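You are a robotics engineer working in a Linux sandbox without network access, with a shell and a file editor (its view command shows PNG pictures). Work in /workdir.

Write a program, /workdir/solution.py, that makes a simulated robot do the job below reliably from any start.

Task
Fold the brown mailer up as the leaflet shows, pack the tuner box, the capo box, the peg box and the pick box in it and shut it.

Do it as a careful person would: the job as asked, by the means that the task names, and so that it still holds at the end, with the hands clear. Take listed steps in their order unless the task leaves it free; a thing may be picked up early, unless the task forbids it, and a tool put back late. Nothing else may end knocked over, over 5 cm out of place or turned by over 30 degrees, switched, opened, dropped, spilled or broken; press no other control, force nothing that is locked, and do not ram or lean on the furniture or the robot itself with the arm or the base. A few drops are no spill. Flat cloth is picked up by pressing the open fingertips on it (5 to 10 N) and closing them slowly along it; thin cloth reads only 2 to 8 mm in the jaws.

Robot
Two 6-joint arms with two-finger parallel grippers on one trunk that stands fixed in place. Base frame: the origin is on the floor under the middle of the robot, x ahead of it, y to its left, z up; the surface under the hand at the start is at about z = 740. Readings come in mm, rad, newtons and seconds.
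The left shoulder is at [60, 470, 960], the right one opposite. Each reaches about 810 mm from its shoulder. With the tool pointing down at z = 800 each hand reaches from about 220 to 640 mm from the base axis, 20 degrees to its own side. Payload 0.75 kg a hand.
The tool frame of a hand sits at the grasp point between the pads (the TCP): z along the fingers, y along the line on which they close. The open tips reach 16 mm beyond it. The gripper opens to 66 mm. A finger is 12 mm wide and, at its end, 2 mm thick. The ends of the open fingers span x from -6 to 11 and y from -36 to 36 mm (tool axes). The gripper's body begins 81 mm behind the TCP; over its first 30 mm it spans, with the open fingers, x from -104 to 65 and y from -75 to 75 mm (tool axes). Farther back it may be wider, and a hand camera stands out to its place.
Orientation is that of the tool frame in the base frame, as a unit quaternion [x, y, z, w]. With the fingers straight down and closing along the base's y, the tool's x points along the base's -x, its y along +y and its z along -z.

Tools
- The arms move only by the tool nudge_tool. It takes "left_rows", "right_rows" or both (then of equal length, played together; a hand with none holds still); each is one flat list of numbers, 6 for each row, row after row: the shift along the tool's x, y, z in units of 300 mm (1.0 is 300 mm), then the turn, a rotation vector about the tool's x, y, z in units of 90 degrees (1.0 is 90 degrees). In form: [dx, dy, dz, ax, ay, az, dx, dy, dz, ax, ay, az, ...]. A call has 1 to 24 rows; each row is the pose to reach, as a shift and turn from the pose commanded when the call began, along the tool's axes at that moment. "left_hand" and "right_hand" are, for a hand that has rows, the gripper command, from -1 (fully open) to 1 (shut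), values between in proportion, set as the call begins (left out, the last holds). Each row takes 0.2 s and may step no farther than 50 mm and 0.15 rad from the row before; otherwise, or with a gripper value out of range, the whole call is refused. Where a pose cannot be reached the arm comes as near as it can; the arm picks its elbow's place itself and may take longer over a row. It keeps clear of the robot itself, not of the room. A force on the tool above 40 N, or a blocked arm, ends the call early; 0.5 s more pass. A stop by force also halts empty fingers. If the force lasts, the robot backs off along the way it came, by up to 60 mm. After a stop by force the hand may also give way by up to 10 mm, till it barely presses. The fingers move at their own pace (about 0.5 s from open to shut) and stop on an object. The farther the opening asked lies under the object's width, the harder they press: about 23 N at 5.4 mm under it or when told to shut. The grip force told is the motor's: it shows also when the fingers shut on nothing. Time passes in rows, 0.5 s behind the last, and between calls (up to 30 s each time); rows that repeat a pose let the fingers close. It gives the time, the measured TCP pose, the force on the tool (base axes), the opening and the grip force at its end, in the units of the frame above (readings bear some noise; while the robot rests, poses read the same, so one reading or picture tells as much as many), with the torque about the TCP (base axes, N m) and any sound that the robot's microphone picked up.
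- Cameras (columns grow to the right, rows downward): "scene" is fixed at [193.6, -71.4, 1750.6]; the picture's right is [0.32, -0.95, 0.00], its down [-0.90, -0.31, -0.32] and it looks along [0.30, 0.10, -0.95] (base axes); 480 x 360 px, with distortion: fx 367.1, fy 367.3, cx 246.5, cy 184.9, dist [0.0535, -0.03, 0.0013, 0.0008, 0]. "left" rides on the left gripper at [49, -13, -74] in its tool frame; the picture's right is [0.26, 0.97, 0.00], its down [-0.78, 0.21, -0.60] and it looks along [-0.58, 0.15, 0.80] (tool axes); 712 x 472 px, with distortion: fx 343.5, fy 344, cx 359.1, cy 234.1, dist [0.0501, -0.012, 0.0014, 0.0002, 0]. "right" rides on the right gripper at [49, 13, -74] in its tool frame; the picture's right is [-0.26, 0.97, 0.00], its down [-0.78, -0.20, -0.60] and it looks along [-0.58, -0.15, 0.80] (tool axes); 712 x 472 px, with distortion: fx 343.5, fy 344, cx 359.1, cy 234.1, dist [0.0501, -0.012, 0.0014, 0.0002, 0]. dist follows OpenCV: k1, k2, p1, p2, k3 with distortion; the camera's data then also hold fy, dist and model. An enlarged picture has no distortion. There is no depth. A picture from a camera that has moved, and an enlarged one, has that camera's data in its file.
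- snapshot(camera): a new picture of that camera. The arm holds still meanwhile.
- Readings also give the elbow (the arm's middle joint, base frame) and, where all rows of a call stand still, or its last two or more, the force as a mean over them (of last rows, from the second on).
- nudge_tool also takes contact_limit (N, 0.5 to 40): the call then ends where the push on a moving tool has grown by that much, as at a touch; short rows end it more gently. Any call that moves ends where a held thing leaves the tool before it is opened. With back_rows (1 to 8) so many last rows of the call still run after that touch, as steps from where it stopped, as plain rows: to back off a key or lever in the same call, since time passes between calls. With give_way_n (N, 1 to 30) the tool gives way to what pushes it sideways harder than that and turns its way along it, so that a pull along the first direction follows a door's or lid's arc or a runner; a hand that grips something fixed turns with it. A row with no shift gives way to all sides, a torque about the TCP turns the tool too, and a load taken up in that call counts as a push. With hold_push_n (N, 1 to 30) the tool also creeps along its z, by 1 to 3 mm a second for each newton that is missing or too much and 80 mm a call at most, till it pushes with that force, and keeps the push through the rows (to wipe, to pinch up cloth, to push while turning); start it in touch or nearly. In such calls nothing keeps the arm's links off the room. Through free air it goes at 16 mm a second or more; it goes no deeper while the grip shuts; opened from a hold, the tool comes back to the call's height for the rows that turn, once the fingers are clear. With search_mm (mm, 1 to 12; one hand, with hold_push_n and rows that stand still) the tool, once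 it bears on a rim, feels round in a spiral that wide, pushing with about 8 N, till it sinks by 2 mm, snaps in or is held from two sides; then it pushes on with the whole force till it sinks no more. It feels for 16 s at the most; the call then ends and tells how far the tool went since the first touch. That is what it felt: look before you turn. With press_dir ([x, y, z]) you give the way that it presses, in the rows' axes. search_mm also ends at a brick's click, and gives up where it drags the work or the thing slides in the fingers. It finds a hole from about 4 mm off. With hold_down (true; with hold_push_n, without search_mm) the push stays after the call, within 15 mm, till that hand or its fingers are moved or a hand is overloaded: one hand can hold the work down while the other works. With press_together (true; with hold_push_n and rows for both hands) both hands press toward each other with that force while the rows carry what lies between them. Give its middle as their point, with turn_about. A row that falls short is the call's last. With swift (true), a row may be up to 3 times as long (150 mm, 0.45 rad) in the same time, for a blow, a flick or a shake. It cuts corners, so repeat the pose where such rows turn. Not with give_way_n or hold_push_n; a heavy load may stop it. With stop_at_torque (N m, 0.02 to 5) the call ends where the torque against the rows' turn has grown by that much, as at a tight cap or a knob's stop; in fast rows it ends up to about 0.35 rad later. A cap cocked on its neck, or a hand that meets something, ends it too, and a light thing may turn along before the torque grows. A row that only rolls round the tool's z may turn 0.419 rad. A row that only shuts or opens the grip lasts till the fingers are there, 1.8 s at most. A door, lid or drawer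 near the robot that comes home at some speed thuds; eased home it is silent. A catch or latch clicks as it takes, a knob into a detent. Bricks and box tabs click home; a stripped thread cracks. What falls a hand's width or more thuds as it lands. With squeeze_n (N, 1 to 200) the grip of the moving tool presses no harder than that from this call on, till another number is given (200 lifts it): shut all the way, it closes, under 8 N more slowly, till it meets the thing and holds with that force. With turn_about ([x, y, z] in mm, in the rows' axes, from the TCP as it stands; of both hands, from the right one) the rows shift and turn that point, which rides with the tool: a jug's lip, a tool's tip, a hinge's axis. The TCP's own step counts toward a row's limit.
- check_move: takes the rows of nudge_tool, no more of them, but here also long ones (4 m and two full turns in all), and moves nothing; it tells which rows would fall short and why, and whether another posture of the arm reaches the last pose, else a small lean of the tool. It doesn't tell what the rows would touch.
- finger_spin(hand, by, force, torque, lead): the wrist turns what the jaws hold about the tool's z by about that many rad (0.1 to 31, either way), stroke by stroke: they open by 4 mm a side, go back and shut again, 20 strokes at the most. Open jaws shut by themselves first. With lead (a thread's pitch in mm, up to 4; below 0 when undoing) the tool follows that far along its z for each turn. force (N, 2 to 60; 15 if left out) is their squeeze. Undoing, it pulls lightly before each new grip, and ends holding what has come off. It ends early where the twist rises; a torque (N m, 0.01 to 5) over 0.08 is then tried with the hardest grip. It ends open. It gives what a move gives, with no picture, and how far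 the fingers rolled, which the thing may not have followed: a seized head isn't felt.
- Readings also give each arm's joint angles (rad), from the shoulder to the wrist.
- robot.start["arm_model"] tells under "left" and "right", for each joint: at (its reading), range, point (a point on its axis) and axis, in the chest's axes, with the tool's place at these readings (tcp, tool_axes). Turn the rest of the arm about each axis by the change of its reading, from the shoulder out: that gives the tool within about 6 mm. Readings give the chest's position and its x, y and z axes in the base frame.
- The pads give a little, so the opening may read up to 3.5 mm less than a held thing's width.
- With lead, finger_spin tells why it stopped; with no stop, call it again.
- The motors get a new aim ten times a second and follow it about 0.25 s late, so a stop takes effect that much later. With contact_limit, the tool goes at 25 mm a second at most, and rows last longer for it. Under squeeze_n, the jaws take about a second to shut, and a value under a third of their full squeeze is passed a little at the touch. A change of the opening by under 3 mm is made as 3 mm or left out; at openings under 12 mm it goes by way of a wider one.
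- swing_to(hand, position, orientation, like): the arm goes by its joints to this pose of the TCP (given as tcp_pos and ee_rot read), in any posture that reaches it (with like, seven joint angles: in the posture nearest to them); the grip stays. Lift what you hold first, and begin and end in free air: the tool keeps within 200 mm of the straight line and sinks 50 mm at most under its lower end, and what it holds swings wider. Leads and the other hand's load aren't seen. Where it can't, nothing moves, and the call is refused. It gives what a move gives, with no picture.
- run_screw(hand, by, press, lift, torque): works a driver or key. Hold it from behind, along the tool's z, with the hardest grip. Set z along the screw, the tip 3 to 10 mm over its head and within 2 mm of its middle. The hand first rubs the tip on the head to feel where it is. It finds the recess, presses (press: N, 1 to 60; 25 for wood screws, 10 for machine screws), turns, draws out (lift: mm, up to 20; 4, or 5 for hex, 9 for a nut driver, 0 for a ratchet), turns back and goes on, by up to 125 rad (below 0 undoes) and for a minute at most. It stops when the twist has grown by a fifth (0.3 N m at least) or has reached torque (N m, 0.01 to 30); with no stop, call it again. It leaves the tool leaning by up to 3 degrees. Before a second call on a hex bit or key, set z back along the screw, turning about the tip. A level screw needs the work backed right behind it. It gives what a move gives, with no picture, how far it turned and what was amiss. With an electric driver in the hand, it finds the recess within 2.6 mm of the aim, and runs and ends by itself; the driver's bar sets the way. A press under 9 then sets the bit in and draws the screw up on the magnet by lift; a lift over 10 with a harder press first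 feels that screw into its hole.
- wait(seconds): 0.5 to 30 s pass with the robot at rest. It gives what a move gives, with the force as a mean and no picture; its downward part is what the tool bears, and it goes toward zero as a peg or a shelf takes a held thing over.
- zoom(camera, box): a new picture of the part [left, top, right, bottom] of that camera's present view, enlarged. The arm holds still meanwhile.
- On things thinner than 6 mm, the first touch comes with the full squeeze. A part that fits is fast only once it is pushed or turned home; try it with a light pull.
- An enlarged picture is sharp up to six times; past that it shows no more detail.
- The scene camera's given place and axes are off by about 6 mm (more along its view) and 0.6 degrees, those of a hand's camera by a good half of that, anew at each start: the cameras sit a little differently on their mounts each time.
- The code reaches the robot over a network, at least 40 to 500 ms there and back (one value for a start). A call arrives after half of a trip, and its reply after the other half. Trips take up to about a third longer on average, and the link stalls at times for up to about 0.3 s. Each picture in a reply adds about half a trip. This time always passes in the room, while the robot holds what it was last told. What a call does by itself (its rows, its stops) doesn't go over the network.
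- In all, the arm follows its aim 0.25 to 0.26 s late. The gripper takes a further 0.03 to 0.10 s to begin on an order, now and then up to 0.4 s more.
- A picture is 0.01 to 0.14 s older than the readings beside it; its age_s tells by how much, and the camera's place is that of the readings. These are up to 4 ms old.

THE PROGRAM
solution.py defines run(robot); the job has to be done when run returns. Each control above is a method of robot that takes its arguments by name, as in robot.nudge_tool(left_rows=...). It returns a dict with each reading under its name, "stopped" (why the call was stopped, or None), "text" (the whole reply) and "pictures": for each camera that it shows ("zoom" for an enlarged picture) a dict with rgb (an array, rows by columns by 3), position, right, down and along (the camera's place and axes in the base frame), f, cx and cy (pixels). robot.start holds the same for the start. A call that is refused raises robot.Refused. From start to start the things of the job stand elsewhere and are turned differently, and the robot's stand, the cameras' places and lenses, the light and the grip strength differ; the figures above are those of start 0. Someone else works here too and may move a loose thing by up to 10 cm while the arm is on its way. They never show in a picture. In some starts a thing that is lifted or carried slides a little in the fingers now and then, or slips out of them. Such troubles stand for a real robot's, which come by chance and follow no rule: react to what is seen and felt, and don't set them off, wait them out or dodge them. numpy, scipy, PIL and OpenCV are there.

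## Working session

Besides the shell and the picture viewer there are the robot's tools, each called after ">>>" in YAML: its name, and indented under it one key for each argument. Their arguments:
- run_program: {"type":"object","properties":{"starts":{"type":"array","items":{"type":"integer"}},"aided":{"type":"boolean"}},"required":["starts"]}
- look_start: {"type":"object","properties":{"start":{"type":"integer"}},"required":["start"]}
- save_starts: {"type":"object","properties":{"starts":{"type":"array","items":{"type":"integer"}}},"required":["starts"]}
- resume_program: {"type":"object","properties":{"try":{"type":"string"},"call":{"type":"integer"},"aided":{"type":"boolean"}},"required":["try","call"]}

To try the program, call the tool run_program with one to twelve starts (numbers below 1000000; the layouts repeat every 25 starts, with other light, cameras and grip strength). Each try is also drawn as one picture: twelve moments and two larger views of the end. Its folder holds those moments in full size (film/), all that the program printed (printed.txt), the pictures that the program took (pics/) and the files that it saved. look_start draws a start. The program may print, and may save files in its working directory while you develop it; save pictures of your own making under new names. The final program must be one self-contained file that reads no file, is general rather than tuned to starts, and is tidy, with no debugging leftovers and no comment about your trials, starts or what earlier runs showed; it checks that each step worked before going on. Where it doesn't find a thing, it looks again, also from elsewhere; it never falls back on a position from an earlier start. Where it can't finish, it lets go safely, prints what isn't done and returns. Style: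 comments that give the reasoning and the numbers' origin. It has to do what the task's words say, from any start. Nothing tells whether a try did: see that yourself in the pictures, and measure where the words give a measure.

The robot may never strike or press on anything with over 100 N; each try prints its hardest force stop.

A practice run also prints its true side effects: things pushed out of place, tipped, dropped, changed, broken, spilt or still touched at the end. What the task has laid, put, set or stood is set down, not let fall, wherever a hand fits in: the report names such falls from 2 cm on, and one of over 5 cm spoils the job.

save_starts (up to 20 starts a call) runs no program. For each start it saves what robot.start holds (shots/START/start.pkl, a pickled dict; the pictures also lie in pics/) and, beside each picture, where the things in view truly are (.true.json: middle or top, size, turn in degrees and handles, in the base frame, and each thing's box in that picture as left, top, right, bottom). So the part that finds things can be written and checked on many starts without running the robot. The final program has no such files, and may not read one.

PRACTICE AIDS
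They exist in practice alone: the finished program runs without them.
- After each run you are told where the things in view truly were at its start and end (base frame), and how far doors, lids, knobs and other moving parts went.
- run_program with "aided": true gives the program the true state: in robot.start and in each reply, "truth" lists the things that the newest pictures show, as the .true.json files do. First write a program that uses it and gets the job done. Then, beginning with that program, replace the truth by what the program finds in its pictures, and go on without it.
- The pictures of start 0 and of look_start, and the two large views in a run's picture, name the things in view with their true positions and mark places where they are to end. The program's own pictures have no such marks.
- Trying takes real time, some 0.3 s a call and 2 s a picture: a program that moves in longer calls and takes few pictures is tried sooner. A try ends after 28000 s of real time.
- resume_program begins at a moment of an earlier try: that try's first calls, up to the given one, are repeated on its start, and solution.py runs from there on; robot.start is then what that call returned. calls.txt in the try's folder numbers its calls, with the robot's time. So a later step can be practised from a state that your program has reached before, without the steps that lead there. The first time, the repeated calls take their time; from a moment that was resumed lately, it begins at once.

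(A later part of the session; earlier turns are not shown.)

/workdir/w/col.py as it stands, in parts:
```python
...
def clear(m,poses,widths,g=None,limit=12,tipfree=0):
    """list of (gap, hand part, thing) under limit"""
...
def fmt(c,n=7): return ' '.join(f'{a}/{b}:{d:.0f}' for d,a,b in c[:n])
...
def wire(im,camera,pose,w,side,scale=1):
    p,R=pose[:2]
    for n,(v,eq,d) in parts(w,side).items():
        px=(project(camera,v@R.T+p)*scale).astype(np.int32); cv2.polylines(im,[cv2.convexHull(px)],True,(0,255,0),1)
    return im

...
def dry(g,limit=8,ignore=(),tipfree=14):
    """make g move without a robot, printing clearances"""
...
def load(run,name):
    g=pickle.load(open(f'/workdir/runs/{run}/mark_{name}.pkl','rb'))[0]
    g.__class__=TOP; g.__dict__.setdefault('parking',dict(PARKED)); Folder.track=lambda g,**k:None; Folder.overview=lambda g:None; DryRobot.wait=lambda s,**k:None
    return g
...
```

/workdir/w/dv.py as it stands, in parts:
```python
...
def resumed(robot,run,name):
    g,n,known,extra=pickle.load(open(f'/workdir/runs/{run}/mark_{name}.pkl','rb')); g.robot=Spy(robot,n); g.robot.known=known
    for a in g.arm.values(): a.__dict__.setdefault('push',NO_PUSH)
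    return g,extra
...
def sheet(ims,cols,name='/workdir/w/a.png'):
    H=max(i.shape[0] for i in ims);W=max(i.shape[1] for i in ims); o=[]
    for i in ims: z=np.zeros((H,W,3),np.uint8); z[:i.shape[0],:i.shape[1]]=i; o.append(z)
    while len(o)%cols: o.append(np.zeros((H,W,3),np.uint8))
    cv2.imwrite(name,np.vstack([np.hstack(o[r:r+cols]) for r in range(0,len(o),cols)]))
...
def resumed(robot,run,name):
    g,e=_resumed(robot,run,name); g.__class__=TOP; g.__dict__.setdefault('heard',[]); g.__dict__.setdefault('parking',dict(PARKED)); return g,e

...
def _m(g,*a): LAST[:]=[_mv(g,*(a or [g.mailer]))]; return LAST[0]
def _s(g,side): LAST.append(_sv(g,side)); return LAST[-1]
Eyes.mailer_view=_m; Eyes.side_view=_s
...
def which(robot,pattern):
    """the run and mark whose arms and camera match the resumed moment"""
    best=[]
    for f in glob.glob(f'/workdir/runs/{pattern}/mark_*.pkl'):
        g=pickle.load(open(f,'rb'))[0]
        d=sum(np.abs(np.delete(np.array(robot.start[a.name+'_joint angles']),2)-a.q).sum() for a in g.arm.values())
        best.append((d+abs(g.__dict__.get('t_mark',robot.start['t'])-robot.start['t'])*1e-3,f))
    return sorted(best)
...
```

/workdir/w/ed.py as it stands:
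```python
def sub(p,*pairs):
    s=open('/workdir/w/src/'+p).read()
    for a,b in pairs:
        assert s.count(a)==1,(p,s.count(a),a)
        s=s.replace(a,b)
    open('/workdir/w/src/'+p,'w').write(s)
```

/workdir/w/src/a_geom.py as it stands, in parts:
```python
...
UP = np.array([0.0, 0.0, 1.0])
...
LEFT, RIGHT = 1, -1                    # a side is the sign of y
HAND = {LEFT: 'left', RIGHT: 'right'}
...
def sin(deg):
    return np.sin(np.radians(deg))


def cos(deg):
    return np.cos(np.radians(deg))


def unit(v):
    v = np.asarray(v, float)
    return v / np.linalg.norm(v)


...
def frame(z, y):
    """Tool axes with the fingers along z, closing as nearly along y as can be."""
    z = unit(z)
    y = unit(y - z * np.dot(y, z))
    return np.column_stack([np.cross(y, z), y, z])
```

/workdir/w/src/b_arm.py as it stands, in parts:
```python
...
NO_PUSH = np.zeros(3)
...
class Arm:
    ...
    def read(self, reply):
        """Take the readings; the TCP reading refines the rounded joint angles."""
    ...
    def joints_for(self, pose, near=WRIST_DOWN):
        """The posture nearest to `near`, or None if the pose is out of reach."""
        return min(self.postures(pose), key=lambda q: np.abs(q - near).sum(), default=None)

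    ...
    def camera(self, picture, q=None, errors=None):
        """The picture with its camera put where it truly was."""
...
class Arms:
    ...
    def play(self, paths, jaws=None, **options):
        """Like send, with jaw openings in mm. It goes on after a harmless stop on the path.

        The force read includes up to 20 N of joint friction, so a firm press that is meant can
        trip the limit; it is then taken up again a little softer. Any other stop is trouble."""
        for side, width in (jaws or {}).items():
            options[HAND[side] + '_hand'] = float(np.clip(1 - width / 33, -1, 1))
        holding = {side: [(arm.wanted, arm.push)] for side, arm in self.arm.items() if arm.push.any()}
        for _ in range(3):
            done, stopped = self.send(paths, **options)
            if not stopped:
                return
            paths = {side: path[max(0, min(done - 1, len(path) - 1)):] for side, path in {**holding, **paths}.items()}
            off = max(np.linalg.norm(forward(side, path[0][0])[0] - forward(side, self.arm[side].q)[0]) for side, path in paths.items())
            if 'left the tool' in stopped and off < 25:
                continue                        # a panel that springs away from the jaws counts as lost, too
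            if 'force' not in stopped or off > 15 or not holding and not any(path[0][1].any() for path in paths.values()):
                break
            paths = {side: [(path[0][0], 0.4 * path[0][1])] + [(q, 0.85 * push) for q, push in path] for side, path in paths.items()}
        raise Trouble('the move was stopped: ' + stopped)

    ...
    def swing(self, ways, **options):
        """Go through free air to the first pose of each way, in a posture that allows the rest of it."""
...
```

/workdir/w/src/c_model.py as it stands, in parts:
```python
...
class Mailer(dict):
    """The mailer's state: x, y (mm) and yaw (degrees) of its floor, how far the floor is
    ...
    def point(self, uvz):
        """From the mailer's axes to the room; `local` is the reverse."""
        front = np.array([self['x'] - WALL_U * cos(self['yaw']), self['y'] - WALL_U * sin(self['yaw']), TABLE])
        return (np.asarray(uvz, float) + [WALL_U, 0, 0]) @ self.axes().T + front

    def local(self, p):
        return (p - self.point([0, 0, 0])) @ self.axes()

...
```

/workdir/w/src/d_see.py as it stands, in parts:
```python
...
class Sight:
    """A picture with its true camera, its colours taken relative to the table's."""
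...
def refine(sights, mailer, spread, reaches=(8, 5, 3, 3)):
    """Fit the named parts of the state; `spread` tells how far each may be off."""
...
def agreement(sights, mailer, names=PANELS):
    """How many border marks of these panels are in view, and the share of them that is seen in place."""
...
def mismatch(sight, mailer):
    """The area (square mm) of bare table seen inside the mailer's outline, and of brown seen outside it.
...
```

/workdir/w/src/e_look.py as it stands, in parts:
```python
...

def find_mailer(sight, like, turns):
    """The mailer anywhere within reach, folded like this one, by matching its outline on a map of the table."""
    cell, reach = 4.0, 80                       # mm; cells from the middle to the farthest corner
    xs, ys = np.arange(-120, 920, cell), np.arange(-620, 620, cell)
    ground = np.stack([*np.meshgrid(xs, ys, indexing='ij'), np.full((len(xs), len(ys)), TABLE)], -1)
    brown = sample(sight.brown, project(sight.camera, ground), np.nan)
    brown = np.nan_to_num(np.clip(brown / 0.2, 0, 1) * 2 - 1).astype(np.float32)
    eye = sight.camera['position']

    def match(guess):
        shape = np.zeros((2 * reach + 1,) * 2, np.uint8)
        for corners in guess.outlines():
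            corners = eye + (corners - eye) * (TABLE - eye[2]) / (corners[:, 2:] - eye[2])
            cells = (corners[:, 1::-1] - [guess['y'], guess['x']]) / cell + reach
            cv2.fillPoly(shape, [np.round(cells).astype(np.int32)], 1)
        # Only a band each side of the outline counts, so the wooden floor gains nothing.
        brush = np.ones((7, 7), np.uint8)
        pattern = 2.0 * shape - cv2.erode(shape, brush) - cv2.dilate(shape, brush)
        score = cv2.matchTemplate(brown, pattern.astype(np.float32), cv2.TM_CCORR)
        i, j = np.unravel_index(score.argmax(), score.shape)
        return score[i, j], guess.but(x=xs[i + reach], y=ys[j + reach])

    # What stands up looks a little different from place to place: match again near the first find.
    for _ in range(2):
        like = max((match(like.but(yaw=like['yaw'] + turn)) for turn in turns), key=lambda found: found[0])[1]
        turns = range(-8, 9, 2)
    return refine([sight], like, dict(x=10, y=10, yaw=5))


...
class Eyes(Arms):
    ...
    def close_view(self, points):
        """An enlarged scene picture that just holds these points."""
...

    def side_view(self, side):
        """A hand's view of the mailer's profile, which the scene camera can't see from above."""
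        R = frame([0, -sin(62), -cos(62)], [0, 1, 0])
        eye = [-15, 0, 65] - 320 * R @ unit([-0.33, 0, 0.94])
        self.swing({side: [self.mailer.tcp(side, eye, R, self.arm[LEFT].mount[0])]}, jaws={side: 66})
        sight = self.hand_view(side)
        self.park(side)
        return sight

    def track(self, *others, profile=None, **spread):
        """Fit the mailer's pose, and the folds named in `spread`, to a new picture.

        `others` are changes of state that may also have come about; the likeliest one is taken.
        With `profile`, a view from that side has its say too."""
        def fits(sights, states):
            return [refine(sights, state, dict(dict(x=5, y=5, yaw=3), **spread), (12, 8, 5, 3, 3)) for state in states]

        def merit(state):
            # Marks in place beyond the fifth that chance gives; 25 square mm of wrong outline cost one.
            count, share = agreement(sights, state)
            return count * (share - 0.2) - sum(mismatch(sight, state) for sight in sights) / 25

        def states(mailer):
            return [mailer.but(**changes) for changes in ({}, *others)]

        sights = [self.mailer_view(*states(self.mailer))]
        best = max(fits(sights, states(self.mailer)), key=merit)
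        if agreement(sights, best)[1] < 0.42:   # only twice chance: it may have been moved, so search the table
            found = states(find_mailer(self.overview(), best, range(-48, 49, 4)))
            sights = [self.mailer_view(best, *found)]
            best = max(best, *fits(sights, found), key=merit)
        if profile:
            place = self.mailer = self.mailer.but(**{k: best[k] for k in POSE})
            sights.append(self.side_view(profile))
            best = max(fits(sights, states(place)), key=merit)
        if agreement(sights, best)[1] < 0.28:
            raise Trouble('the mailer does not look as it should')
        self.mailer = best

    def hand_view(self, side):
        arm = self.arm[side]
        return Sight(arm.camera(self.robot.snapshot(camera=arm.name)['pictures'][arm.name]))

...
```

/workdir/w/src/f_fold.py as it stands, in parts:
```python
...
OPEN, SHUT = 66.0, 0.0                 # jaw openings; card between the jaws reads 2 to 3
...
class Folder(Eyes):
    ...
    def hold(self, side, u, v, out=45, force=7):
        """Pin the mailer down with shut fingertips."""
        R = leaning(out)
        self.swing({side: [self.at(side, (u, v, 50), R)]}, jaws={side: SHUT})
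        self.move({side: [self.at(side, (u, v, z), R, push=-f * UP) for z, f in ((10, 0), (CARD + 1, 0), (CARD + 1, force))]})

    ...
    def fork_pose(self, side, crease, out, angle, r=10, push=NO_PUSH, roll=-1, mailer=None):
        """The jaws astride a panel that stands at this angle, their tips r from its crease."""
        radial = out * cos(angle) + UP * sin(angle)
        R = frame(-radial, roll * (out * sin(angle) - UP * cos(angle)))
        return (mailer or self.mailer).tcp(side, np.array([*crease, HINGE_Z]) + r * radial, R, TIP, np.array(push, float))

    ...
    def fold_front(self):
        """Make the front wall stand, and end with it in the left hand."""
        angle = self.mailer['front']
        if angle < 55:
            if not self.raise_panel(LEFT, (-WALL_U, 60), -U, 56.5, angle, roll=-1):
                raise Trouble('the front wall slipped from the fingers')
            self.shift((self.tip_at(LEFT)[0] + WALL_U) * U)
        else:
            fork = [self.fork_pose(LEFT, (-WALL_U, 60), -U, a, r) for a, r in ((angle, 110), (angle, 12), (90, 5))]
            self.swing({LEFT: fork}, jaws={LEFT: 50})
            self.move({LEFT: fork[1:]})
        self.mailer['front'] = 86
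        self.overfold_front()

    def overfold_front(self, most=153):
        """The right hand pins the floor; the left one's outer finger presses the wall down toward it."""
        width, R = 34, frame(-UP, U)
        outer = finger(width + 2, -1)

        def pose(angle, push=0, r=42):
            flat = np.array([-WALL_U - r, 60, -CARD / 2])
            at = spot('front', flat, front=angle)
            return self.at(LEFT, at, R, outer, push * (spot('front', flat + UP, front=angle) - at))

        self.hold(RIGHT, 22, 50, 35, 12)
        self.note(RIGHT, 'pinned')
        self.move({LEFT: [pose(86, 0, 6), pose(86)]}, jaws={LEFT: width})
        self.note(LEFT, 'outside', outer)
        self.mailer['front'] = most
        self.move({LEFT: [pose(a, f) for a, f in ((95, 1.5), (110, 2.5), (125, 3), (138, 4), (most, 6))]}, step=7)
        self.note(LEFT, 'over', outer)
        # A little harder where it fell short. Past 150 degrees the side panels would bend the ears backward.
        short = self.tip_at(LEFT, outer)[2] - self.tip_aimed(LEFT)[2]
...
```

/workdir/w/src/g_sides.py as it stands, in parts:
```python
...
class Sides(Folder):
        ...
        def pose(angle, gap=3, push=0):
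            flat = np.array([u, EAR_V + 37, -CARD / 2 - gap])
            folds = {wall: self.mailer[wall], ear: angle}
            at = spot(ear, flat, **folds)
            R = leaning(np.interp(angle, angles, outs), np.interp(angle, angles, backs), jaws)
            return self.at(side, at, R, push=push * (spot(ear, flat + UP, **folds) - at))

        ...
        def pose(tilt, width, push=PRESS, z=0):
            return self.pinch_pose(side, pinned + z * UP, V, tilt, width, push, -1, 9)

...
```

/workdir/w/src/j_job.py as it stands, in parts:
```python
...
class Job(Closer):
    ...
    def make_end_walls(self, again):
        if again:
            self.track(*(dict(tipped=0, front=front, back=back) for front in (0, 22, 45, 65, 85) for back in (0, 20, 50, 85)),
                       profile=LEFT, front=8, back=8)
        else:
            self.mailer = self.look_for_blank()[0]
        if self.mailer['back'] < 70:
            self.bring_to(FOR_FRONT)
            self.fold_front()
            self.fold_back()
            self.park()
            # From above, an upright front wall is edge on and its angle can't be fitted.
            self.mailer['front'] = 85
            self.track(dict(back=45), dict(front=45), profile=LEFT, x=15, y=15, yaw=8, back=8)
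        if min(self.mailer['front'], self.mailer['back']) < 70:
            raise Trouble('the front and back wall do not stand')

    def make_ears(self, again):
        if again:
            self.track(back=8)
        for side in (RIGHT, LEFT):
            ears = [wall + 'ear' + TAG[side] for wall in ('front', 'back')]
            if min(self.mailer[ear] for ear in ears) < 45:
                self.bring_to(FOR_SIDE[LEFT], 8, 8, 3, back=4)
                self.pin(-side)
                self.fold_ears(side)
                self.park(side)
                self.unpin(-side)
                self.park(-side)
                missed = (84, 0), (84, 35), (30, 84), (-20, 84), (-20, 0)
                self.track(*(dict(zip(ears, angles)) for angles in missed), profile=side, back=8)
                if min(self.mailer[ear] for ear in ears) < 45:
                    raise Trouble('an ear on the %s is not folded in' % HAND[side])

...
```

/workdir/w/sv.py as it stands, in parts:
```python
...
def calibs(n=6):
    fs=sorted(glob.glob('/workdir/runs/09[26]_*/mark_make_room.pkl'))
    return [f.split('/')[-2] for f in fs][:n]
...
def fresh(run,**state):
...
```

View /workdir/w/a.png

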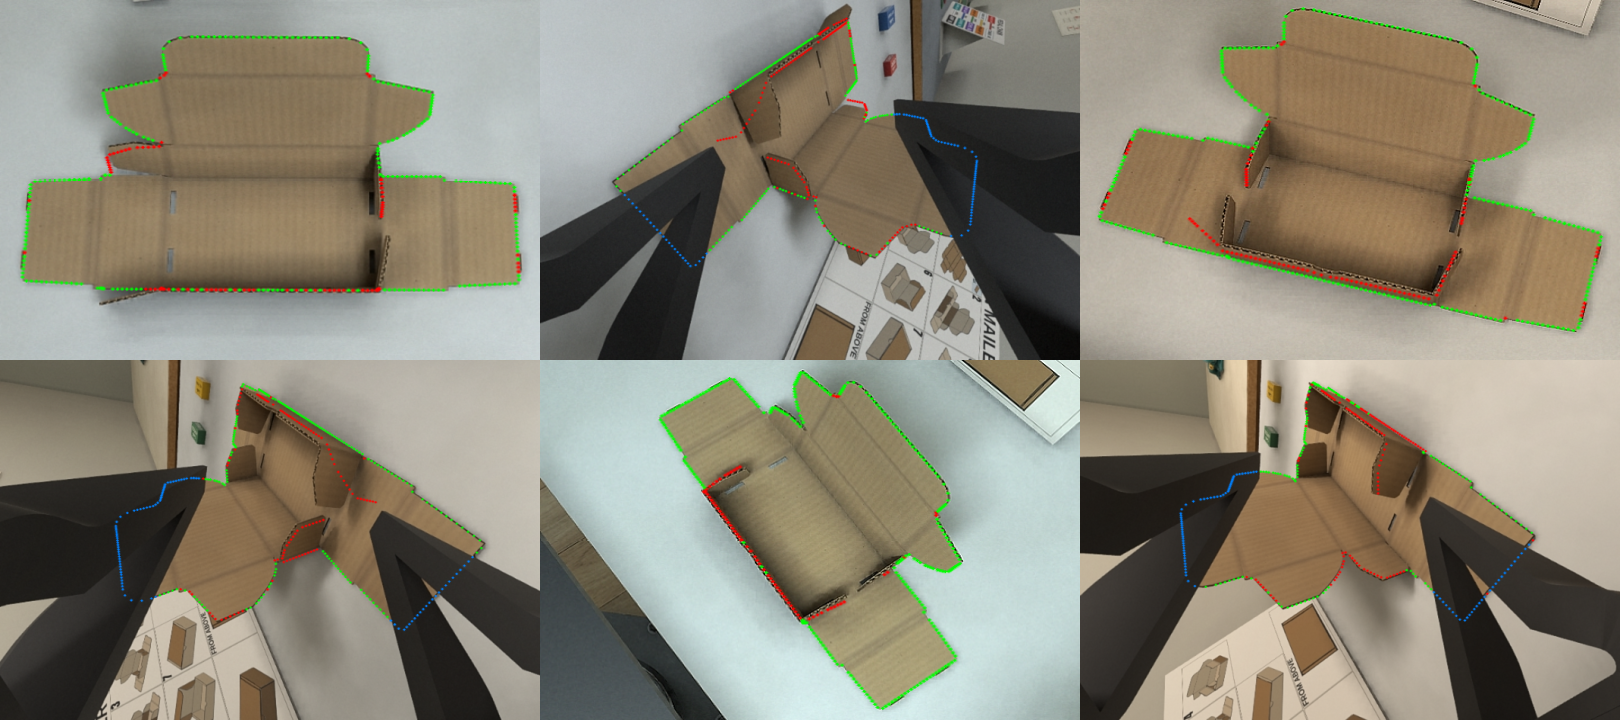

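```bash
cd /workdir/w; cat > t14.py <<'EOF'
from col import *
for f in sorted(glob.glob('/workdir/runs/09[789]*/pic_*.pkl')):
    cams,before,m,T,known,o,k=pickle.load(open(f,'rb'))
    if len(cams)<2 or not o or not any('ear' in n for n in o[0]): continue
    ears=list(o[0]); S=[Sight(c) for c in cams]; out=[]
    for ang in ((80,84),(80,-8),(-18,84),(-18,-8)):
        s=refine(S,m.but(**dict(zip(ears,ang))),dict(x=5,y=5,yaw=3,back=8),(12,8,5,3,3))
        c,sh=agreement(S,s); out.append(c*(sh-.2)-sum(mismatch(x,s) for x in S)/25)
    print(f[14:],[known[e] for e in ears],np.round(np.array(out)-max(out)))
EOF
python t14.py
```

```text
097_start44/pic_208.pkl [-42.5, 86.2] [  -5. -113.    0. -106.]
097_start44/pic_212.pkl [-42.6, 86.1] [-12. -53.   0. -38.]
098_start41/pic_230.pkl [87.7, 86.7] [   0.  -90.  -22. -112.]
098_start41/pic_234.pkl [90.8, 3.2] [ -98.    0. -100.   -3.]
098_start41/pic_263.pkl [78.2, 85.7] [  0. -38.  -3. -43.]
099_start34/pic_200.pkl [80.0, 86.6] [   0. -105.   -3. -113.]
099_start34/pic_229.pkl [76.4, 88.8] [   0. -106.   -4. -113.]
099_start34/pic_258.pkl [73.4, 88.8] [   0. -110.   -8. -119.]
099_start34/pic_280.pkl [76.1, 86.1] [  0. -43. -15. -60.]
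099_start34/pic_309.pkl [71.2, 87.7] [  0. -46. -22. -66.]
099_start41/pic_187.pkl [87.6, 85.9] [   0.  -93.  -20. -110.]
099_start41/pic_209.pkl [76.7, 85.9] [  0. -46.  -0. -50.]
099_start42/pic_195.pkl [77.6, 85.7] [   0. -112.  -13. -125.]
099_start42/pic_217.pkl [76.9, 86.3] [   0.  -77.  -23. -102.]
099_start42/pic_246.pkl [70.6, 87.9] [  0. -71. -20. -94.]
099_start42/pic_275.pkl [79.8, 87.9] [   0.  -88.  -22. -110.]
099_start44/pic_186.pkl [87.3, 86.1] [   0. -102.  -18. -124.]
099_start44/pic_208.pkl [74.4, 86.6] [  0. -38.  -0. -42.]
099_start45/pic_192.pkl [86.5, 86.7] [   0.  -86.  -23. -109.]
099_start45/pic_214.pkl [72.9, 86.9] [  0. -69. -26. -87.]
```

```bash
cd /workdir/w; ls /workdir/runs/099_start40/film/ | head -20; cat > t15.py <<'EOF'
from col import *
g=load('099_start40','make_room'); g.mailer=Mailer(x=352.4,y=73.4,yaw=-10.6,front=86); dry(g,limit=25,tipfree=16,ignore=('table','floor'))
g.swing({LEFT:[g.fork_pose(LEFT,(-WALL_U,60),-U,90,2)]},jaws={LEFT:2})
try: g.overfold_front()
except Trouble as e: print(e)
EOF
python t15.py
```

```text
00_0s.png
01_24s.png
02_53s.png
03_83s.png
04_85s.png
05_106s.png
06_129s.png
07_164s.png
08_207s.png
09_260s.png
10_328s.png
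11_393s.png
<module>:3 n=16 Lf-/front:-9@14 Lf-/frontearL:-2@14 Lf+/front:3@15 Lf+/frontearL:7@15   
hold:77 n=15 Lf-/front:-0@0 Lf+/front:3@0 Lf-/frontearL:4@0 Lf+/frontearL:7@0 Ldummy/Rcam:19@14 Ldummy/Rf+:24@14   
hold:78 n=9 Lf-/front:-0@0 Lf+/front:3@0 Lf-/frontearL:4@0 Lf+/frontearL:7@0 Rcam/frontearR:16@6 Rcam/front:16@6   
overfold_front:201 n=6 Lf-/front:-1@2 Lf-/frontearL:8@0 Rcam/frontearR:16@0 Rcam/front:16@0 Ldummy/Rbar:17@2 Rf-/back:20@0   
overfold_front:204 n=9 Ldummy/Rbar:-0@8 Rf-/front:5@0 Rf-/frontearR:5@0 Rf+/front:8@0 Rf-/back:20@0 Rf-/outerR:20@0   
overfold_front:208 n=1 Ldummy/Rbar:-0@0 Rf-/front:5@0 Rf-/frontearR:5@0 Rf+/front:8@0 Rf-/back:20@0 Rf-/outerR:20@0   
overfold_front:212 n=7 Ldummy/Rbar:4@0 Lf-/front:6@2 Rcam/frontearR:11@0 Lf-/frontearL:12@0 Rcam/front:13@0 Rf-/back:20@0   
overfold_front:214 n=6 Rcam/frontearR:11@0 Rcam/front:13@0 Lf+/front:15@2 Lf+/frontearL:15@2 Lf-/frontearL:18@5 Lf-/front:18@5   
overfold_front:215 n=3 Lf+/front:-1@0 Lf-/front:1@0 Lf+/frontearL:5@0 Lf-/frontearL:5@0 Rcam/frontearR:11@0 Rcam/front:13@0   
the fingers missed the front wall
```

```bash
cd /workdir/w; grep -A3 'call 117' /workdir/runs/099_start40/printed.txt | cut -c1-400; cat > /workdir/solution.py <<'EOF'
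import sys
sys.path.insert(0,'/workdir/w')
from col import *
def run(robot):
    print(robot.start['text'][:1500])
    g=resumed(robot,'099_start40','make_room')[0]
    for a in g.arm.values(): a.read(robot.start)
    m=Mailer(x=352.4,y=73.4,yaw=-10.6,front=86)
    print(fmt(clear(m,{s:g.arm[s].pose() for s in HAND},{s:2 for s in HAND},None,30,16),12))
    s=g.close_view(m.point([[-150,-200,0],[150,200,200],[-150,200,200],[150,-200,200]]))
    im=s.camera['rgb'][:,:,::-1].copy()
    for sd in HAND: wire(im,s.camera,g.arm[sd].pose(),2,sd)
    ims=[im,s.camera['rgb'][:,:,::-1]]
    for sd in HAND: ims.append(g.hand_view(sd).camera['rgb'][:,:,::-1])
    sheet(ims,2)
    for i in range(3):
        r=robot.wait(seconds=0.5); print(r['right_wrist_force'],r['left_wrist_force'])
EOF
```

```text
  !! call 117 STOP stopped in row 3 (right hand): the force on the tool passed its limit at 40 N (the readings are from after the stop); the commanded pose is now the measured one
XX 119 ['make_end_walls:42', 'fold_front:187', 'overfold_front:201', 'move:293', 'play:279']
Trouble: the move was stopped: stopped in row 3 (right hand): the force on the tool passed its limit at 40 N (the readings are from after the stop); the commanded pose is now the measured one
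129 TRACK/4 x=358.7 yaw=-12.4 y=72.2 front=61 agree 0.99/14352 0.97/17915 | TRUE front=63 @356,70,-13
```

>>> resume_program:
  try: "099_start40"
  call: 117
  aided: true

```text
start 40: the program ran to its end; ended at 258 s after 6 calls; force stops 1, the hardest at 40 N; side effects: starter box is still touched; starter box front is still touched; picture: runs/100_start40/film.png
truly, at the start (base frame, mm): brown mailer middle [355.0, 20.0, 741.0], turned -122.0 degrees; tuner box middle [364.0, 298.0, 750.0], turned -91.0 degrees; brown mailer inside top [358.0, 18.0, 743.0], turned -122.0 degrees; capo box middle [560.0, 249.0, 749.0], turned -71.0 degrees; peg box middle [582.0, -216.0, 750.0], turned -81.0 degrees; pick box middle [498.0, -253.0, 749.0], turned -75.0 degrees; brown mailer left front ear middle [346.0, 161.0, 741.0], turned to -0.0 degrees (shut 90.0, open 0.0); brown mailer left wall top middle [437.0, 150.0, 741.0], turned to 0.0 degrees (shut 90.0, open 0.0); brown mailer left outer wall middle [420.0, 123.0, 741.0], turned to -0.0 degrees (shut 90.0, open 0.0); brown mailer left inner wall middle [454.0, 176.0, 741.0], turned to 0.0 degrees (shut 90.0, open 0.0); brown mailer front wall middle [284.0, 65.0, 741.0], turned to 0.0 degrees (shut 90.0, open 0.0); brown mailer left back ear middle [486.0, 72.0, 741.0], turned to 0.0 degrees (shut 90.0, open 0.0); brown mailer right back ear middle [364.0, -121.0, 741.0], turned to 0.0 degrees (shut 90.0, open 0.0); brown mailer right wall top middle [273.0, -110.0, 741.0], turned to 0.0 degrees (shut 90.0, open 0.0); brown mailer right inner wall middle [256.0, -137.0, 741.0], turned to 0.0 degrees (shut 90.0, open 0.0); brown mailer right outer wall middle [290.0, -83.0, 741.0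], turned to -0.0 degrees (shut 90.0, open 0.0)
truly, at the end (base frame, mm): brown mailer middle [349.0, 69.0, 741.0], turned -101.0 degrees; tuner box middle [396.0, 403.0, 750.0], turned -91.0 degrees; brown mailer inside top [353.0, 68.0, 743.0], turned -101.0 degrees; capo box middle [497.0, 403.0, 749.0], turned -91.0 degrees; peg box middle [494.0, -408.0, 750.0], turned -91.0 degrees; pick box middle [394.0, -410.0, 749.0], turned -90.0 degrees; brown mailer left front ear middle [306.0, 194.0, 766.0], turned to 0.0 degrees (shut 90.0, open 0.0); brown mailer front wall middle [284.0, 82.0, 767.0], turned to 66.9 degrees (shut 90.0, open 0.0); brown mailer right outer wall middle [326.0, -51.0, 742.0], turned to 0.1 degrees (shut 90.0, open 0.0); brown mailer right back ear middle [408.0, -59.0, 742.0], turned to 0.3 degrees (shut 90.0, open 0.0); brown mailer left outer wall middle [373.0, 189.0, 742.0], turned to 0.2 degrees (shut 90.0, open 0.0); brown mailer back wall middle [432.0, 53.0, 742.0], turned to 0.0 degrees (shut 90.0, open 0.0); brown mailer right wall top middle [319.0, -82.0, 742.0], turned to 0.2 degrees (shut 90.0, open 0.0); brown mailer right front ear middle [262.0, -31.0, 766.0], turned to 0.0 degrees (shut 90.0, open 0.0); brown mailer left wall top middle [379.0, 220.0, 742.0], turned to 0.1 degrees (shut 90.0, open 0.0); brown mailer right inner wall middle [313.0, -113.0, 742.0], turned to -0.1 degrees (shut 90.0, open 0.0)
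truly, parts that move: brown mailer left front ear turns from 90 (shut) to 0 (open) degrees: -0 at the start, -0 to -0 on the way, 0 at the end; brown mailer left wall top turns from 90 (shut) to 0 (open) degrees: 0 at the start, 0 to 0.2 on the way, 0.1 at the end; brown mailer left outer wall turns from 90 (shut) to 0 (open) degrees: -0 at the start, -0 to 0.4 on the way, 0.2 at the end; brown mailer left inner wall turns from 90 (shut) to 0 (open) degrees: 0 at the start, 0 to 0 on the way, 0 at the end; brown mailer front wall turns from 90 (shut) to 0 (open) degrees: 0 at the start, 0 to 114.6 on the way, 66.9 at the end; brown mailer left back ear turns from 90 (shut) to 0 (open) degrees: 0 at the start, 0 to 0.2 on the way, 0.2 at the end; brown mailer right back ear turns from 90 (shut) to 0 (open) degrees: 0 at the start, 0 to 0.3 on the way, 0.3 at the end; brown mailer right wall top turns from 90 (shut) to 0 (open) degrees: 0 at the start, 0 to 0.4 on the way, 0.2 at the end
t: 254.1
left_tcp_pos: [306.4, 142.2, 759.5]
left_ee_rot: [0.756, 0.654, -0.001, 0.001]
left_wrist_force: [5.5, -5.8, 0.9]
left_ft_torque: [0.12, 0.05, 0.04]
left_width: 34.7
left_grip_force: 1.2
left_joint angles: [0.925, 0.559, 0.0, 1.854, 0.002, 0.728, -0.792]
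left_elbow: [185.8, 302.9, 1183.0]
right_tcp_pos: [361.7, 3.6, 754.3]
right_ee_rot: [0.071, 0.956, 0.283, 0.03]
right_wrist_force: [-0.3, 0.2, 0.4]
right_ft_torque: [0.07, -0.08, -0.09]
right_width: 0.0
right_grip_force: 0.0
right_joint angles: [0.915, 0.766, 0.0, 1.593, 0.798, 0.36, 0.365]
right_elbow: [212.9, -271.0, 1135.0]
left joints allow a turn about the tool's z of: [2.269, -3.84]
chest position: [-0.2, 0.2, 959.8]
chest axes: [[1.0, 0.0, 0.0], [0.0, 1.0, 0.0001], [0.0, -0.0001, 1.0]]
stops so far: 1, the hardest at 40 N
stopped in row 3 (right hand): the force on the tool passed its limit at 40 N (the readings are from after the stop); the commanded pose is now the measured one
Lf-/front:-0 Lf+/front:2 Lf-/frontearL:4 Lf+/frontearL:6 Rf-/table:14 Rcam/frontearR:16 Rcam/front:16 Lf-/table:18 Lf+/table:19 Rf-/floor:19 Rf-/back:20 Rf-/outerR:21
[-0.4, -0.7, 1.4] [5.6, -5.2, 0.0]
[-1.1, 0.3, 0.5] [5.5, -4.9, 1.0]
[-0.4, -1.1, 0.0] [4.2, -4.8, 0.4]
```

View /workdir/w/a.png

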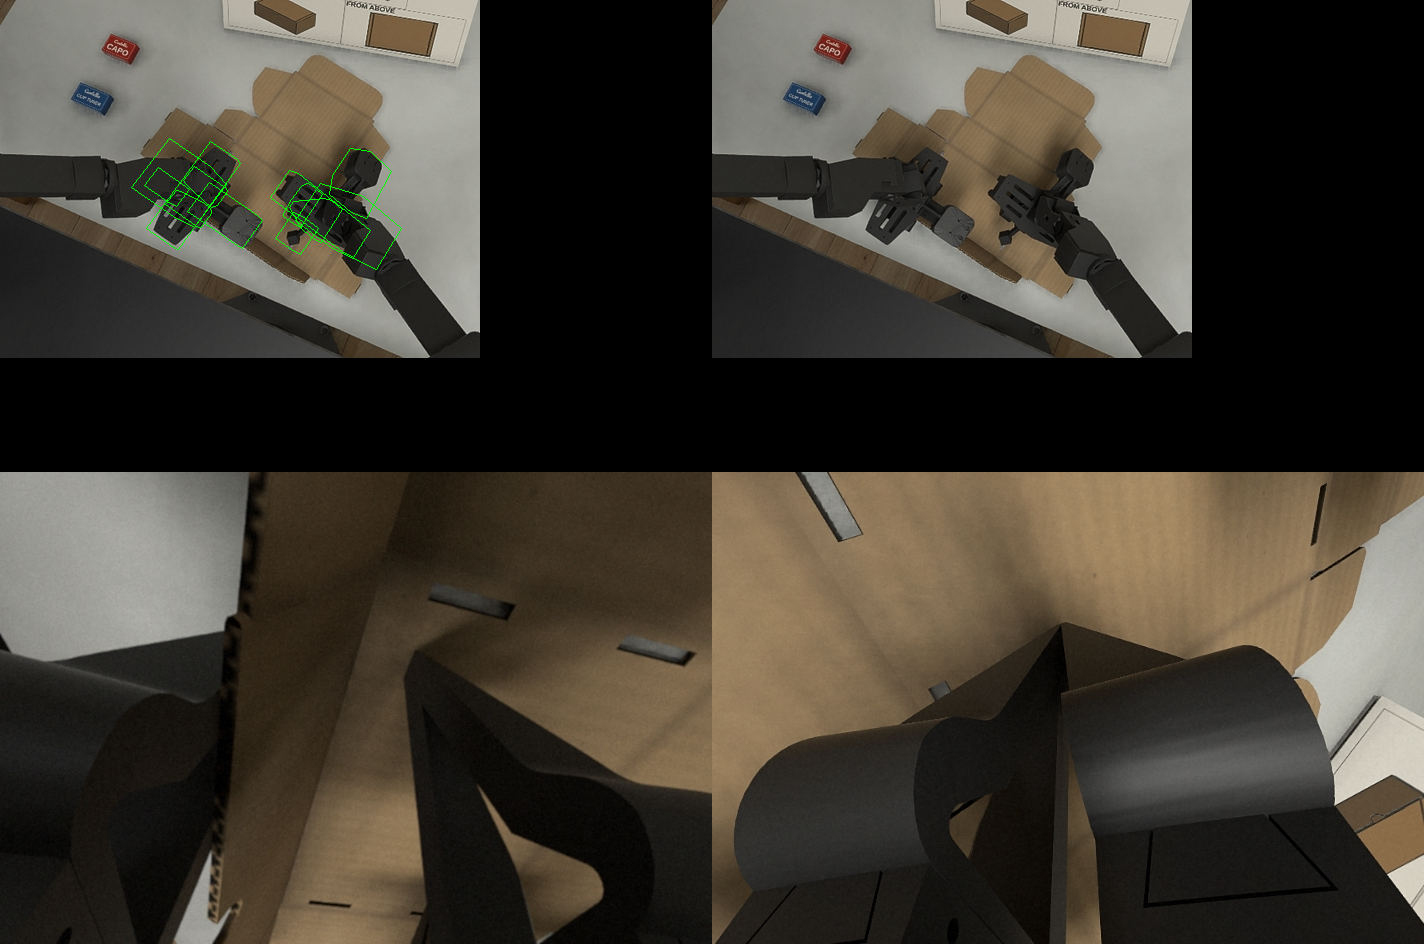

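```bash
cd /workdir/w; python - <<'EOF'
from ed import sub
sub('b_arm.py',("""            if 'force' not in stopped or off > 15 or not holding and not any(path[0][1].any() for path in paths.values()):
                break
            paths = {side: [(path[0][0], 0.4 * path[0][1])] + [(q, 0.85 * push) for q, push in path] for side, path in paths.items()}
""","""            pressing = [side for side, path in paths.items() if side in holding or path[0][1].any()]
            meant = any(HAND[side] + ' hand' in stopped for side in pressing)
            if 'force' not in stopped or not pressing or off > (65 if meant else 15):       # it may back off by 60 mm
                break
            for side, path in paths.items():
                way_back = [(q, NO_PUSH) for q in np.linspace(self.arm[side].q, path[0][0], 2 + int(off / 8))[1:-1]]
                paths[side] = way_back + [(path[0][0], 0.4 * path[0][1])] + [(q, 0.85 * push) for q, push in path]
"""))
sub('f_fold.py',("self.hold(RIGHT, 22, 50, 35, 12)","self.hold(RIGHT, 22, 58, 30, 12)"),
("""            fork = [self.fork_pose(LEFT, (-WALL_U, 60), -U, a, r) for a, r in ((angle, 110), (angle, 12), (90, 5))]
            self.swing({LEFT: fork}, jaws={LEFT: 50})
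""","""            fork = [self.fork_pose(LEFT, (-WALL_U - u, 60), -U, 90, r) for u, r in ((26 * cos(angle), 110), (26 * cos(angle), 30), (0, 12), (0, 5))]
            self.swing({LEFT: fork}, jaws={LEFT: OPEN})
"""))
sub('e_look.py',("""    def side_view(self, side):
        \"\"\"A hand's view of the mailer's profile, which the scene camera can't see from above.\"\"\"
        R = frame([0, -sin(62), -cos(62)], [0, 1, 0])
        eye = [-15, 0, 65] - 320 * R @ unit([-0.33, 0, 0.94])
        self.swing({side: [self.mailer.tcp(side, eye, R, self.arm[LEFT].mount[0])]}, jaws={side: 66})
""","""    def side_view(self, side, R, target, seen_at, jaws):
        \"\"\"A hand's view of upright panels, which the scene camera sees edge on.\"\"\"
        self.swing({side: [self.mailer.tcp(side, target, R, self.arm[LEFT].mount[0] + seen_at)]}, jaws={side: jaws})
"""),
("def track(self, *others, profile=None, **spread):","def track(self, *others, view=None, **spread):"),
("With `profile`, a view from that side has its say too.","With `view` (see side_view), a hand's camera has its say too."),
("        if profile:\n","        if view:\n"),
("sights.append(self.side_view(profile))","sights.append(self.side_view(*view))"),
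("""

def find_mailer(""","""
# Views from the side, as for the left hand: its axes, the point on the mailer that it looks at,
# where that lies from the camera (tool axes), and the jaws' opening that leaves it in sight.
PROFILE = frame([0, -sin(62), -cos(62)], [0, 1, 0]), (-15, 0, 65), (-105, 0, 302), 66
ON_EARS = frame(-UP, [-1, 0, 0]), (0, 115, 30), (-135, 28, 150), 0


def find_mailer("""))
s=open('src/j_job.py').read().replace('profile=LEFT','view=(LEFT, *PROFILE)').replace('profile=side','view=(side, *ON_EARS)').replace("missed = (84, 0), (84, 35), (30, 84), (-20, 84), (-20, 0)","missed = (80, -8), (-18, 84), (-18, -8)"); open('src/j_job.py','w').write(s)
s=open('dv.py').read().replace('def _s(g,side): LAST.append(_sv(g,side))','def _s(g,*a): LAST.append(_sv(g,*a))'); open('dv.py','w').write(s)
EOF
cat > t15.py <<'EOF'
from sv import *
R=calibs(12)
g=fresh(R[0],x=398,y=0,yaw=0,front=80,back=76)
for side in HAND:
    Rm,target,seen,j=ON_EARS; p=g.mailer.tcp(side,target,Rm,g.arm[LEFT].mount[0]+seen)
    print(g.mailer.local(p.p), g.mailer.local(p.p+p.R@g.arm[side].mount[0]), np.round(g.arm[side].joints_for(p),2), fmt(clear(g.mailer,{side:p},{side:0},g,40)))
g=load('099_start40','make_room'); g.mailer=Mailer(x=346,y=73.4,yaw=-10.6,front=56); dry(g,limit=25,tipfree=16,ignore=('table','floor'))
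try: g.fold_front()
except Trouble as e: print(e)
EOF
python t15.py
cat > /workdir/solution.py <<'EOF'
import sys
sys.path.insert(0,'/workdir/w')
from col import *
def run(robot):
    c=[f for d,f in which(robot,'096_*') if f.endswith('mark_make_ears.pkl')]
    run=c[0].split('/')[-2]; g=resumed(robot,run,'make_ears')[0]
    for side in (RIGHT,LEFT):
        ears = [wall + 'ear' + TAG[side] for wall in ('front', 'back')]
        missed = (80, -8), (-18, 84), (-18, -8)
        g.track(*(dict(zip(ears, angles)) for angles in missed), view=(side,*ON_EARS), back=8)
EOF
```

```text
[ 14.   28.9 106.3] [ 28. -20. 180.] [ 0.9  0.9  0.9 -0.   1.4  2.5] Lbar/flap:6 Lbar/lid:21 Lbar/wingL:28
[ 14.  -28.9 106.3] [ 26.8  20.  180.5] [0.9 0.9 0.9 0.1 1.4 2.4] Rbar/flap:6 Rbar/lid:21 Rbar/wingR:28
fold_front:184 n=16    
fold_front:185 n=13 Lf-/front:4@12 Lf-/frontearL:8@12   
hold:77 n=15 Ldummy/Rcam:21@14 Ldummy/Rf+:24@14   
hold:78 n=9 Rcam/frontearR:16@6 Rcam/front:18@6 Rf-/outerR:19@6 Ldummy/Rcam:21@0 Rf-/backearR:24@6 Ldummy/Rf+:24@0   
overfold_front:201 n=6 Lf-/front:-1@2 Lf-/frontearL:8@0 Rcam/frontearR:16@0 Ldummy/Rbar:17@2 Rcam/front:18@0 Rf-/outerR:19@0   
overfold_front:204 n=9 Ldummy/Rbar:-3@8 Rf-/front:7@0 Rf-/frontearR:7@0 Rf+/front:9@0 Rf+/frontearR:18@0 Rf-/outerR:19@0   
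overfold_front:208 n=1 Ldummy/Rbar:-3@0 Rf-/front:7@0 Rf-/frontearR:7@0 Rf+/front:9@0 Rf+/frontearR:18@0 Rf-/outerR:19@0   
overfold_front:212 n=7 Ldummy/Rbar:1@0 Lf-/front:6@2 Rcam/frontearR:12@0 Lf-/frontearL:12@0 Rcam/front:18@0 Rf-/outerR:19@0   
overfold_front:214 n=6 Rcam/frontearR:12@0 Lf+/front:15@2 Lf+/frontearL:15@2 Lf-/frontearL:18@5 Lf-/front:18@5 Rcam/front:18@0   
overfold_front:215 n=3 Lf+/front:-1@0 Lf-/front:1@0 Lf+/frontearL:5@0 Lf-/frontearL:5@0 Rcam/frontearR:12@0 Rcam/front:18@0   
the fingers missed the front wall
```

```bash
cd /workdir/w && ls && wc -l src/* && cat /workdir/solution.py | head -50 && cat t15.py t14.py
```

```text
__pycache__
a.png
au.sh
b.png
bak
base.py
build.py
cache
col.py
dev.py
dv.py
ed.py
fits.pkl
flat.py
go.sh
kin.py
l2.sh
lg.sh
m0.png
m1.png
m2.png
mo.py
model.py
mont.py
pv.py
rig.py
sh.py
src
sv.py
t1.py
t10.py
t11.py
t12.py
t13.py
t14.py
t15.py
t2.py
t3.py
t4.py
t5.py
t6.py
t7.py
t8.py
t9.py
tb.py
top.py
      0 src/__pycache__
     78 src/a_geom.py
    336 src/b_arm.py
     99 src/c_model.py
    229 src/d_see.py
    240 src/e_look.py
    290 src/f_fold.py
    237 src/g_sides.py
    266 src/h_boxes.py
    191 src/i_lid.py
    201 src/j_job.py
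   2167 totalwc: src/__pycache__: Is a directory
```

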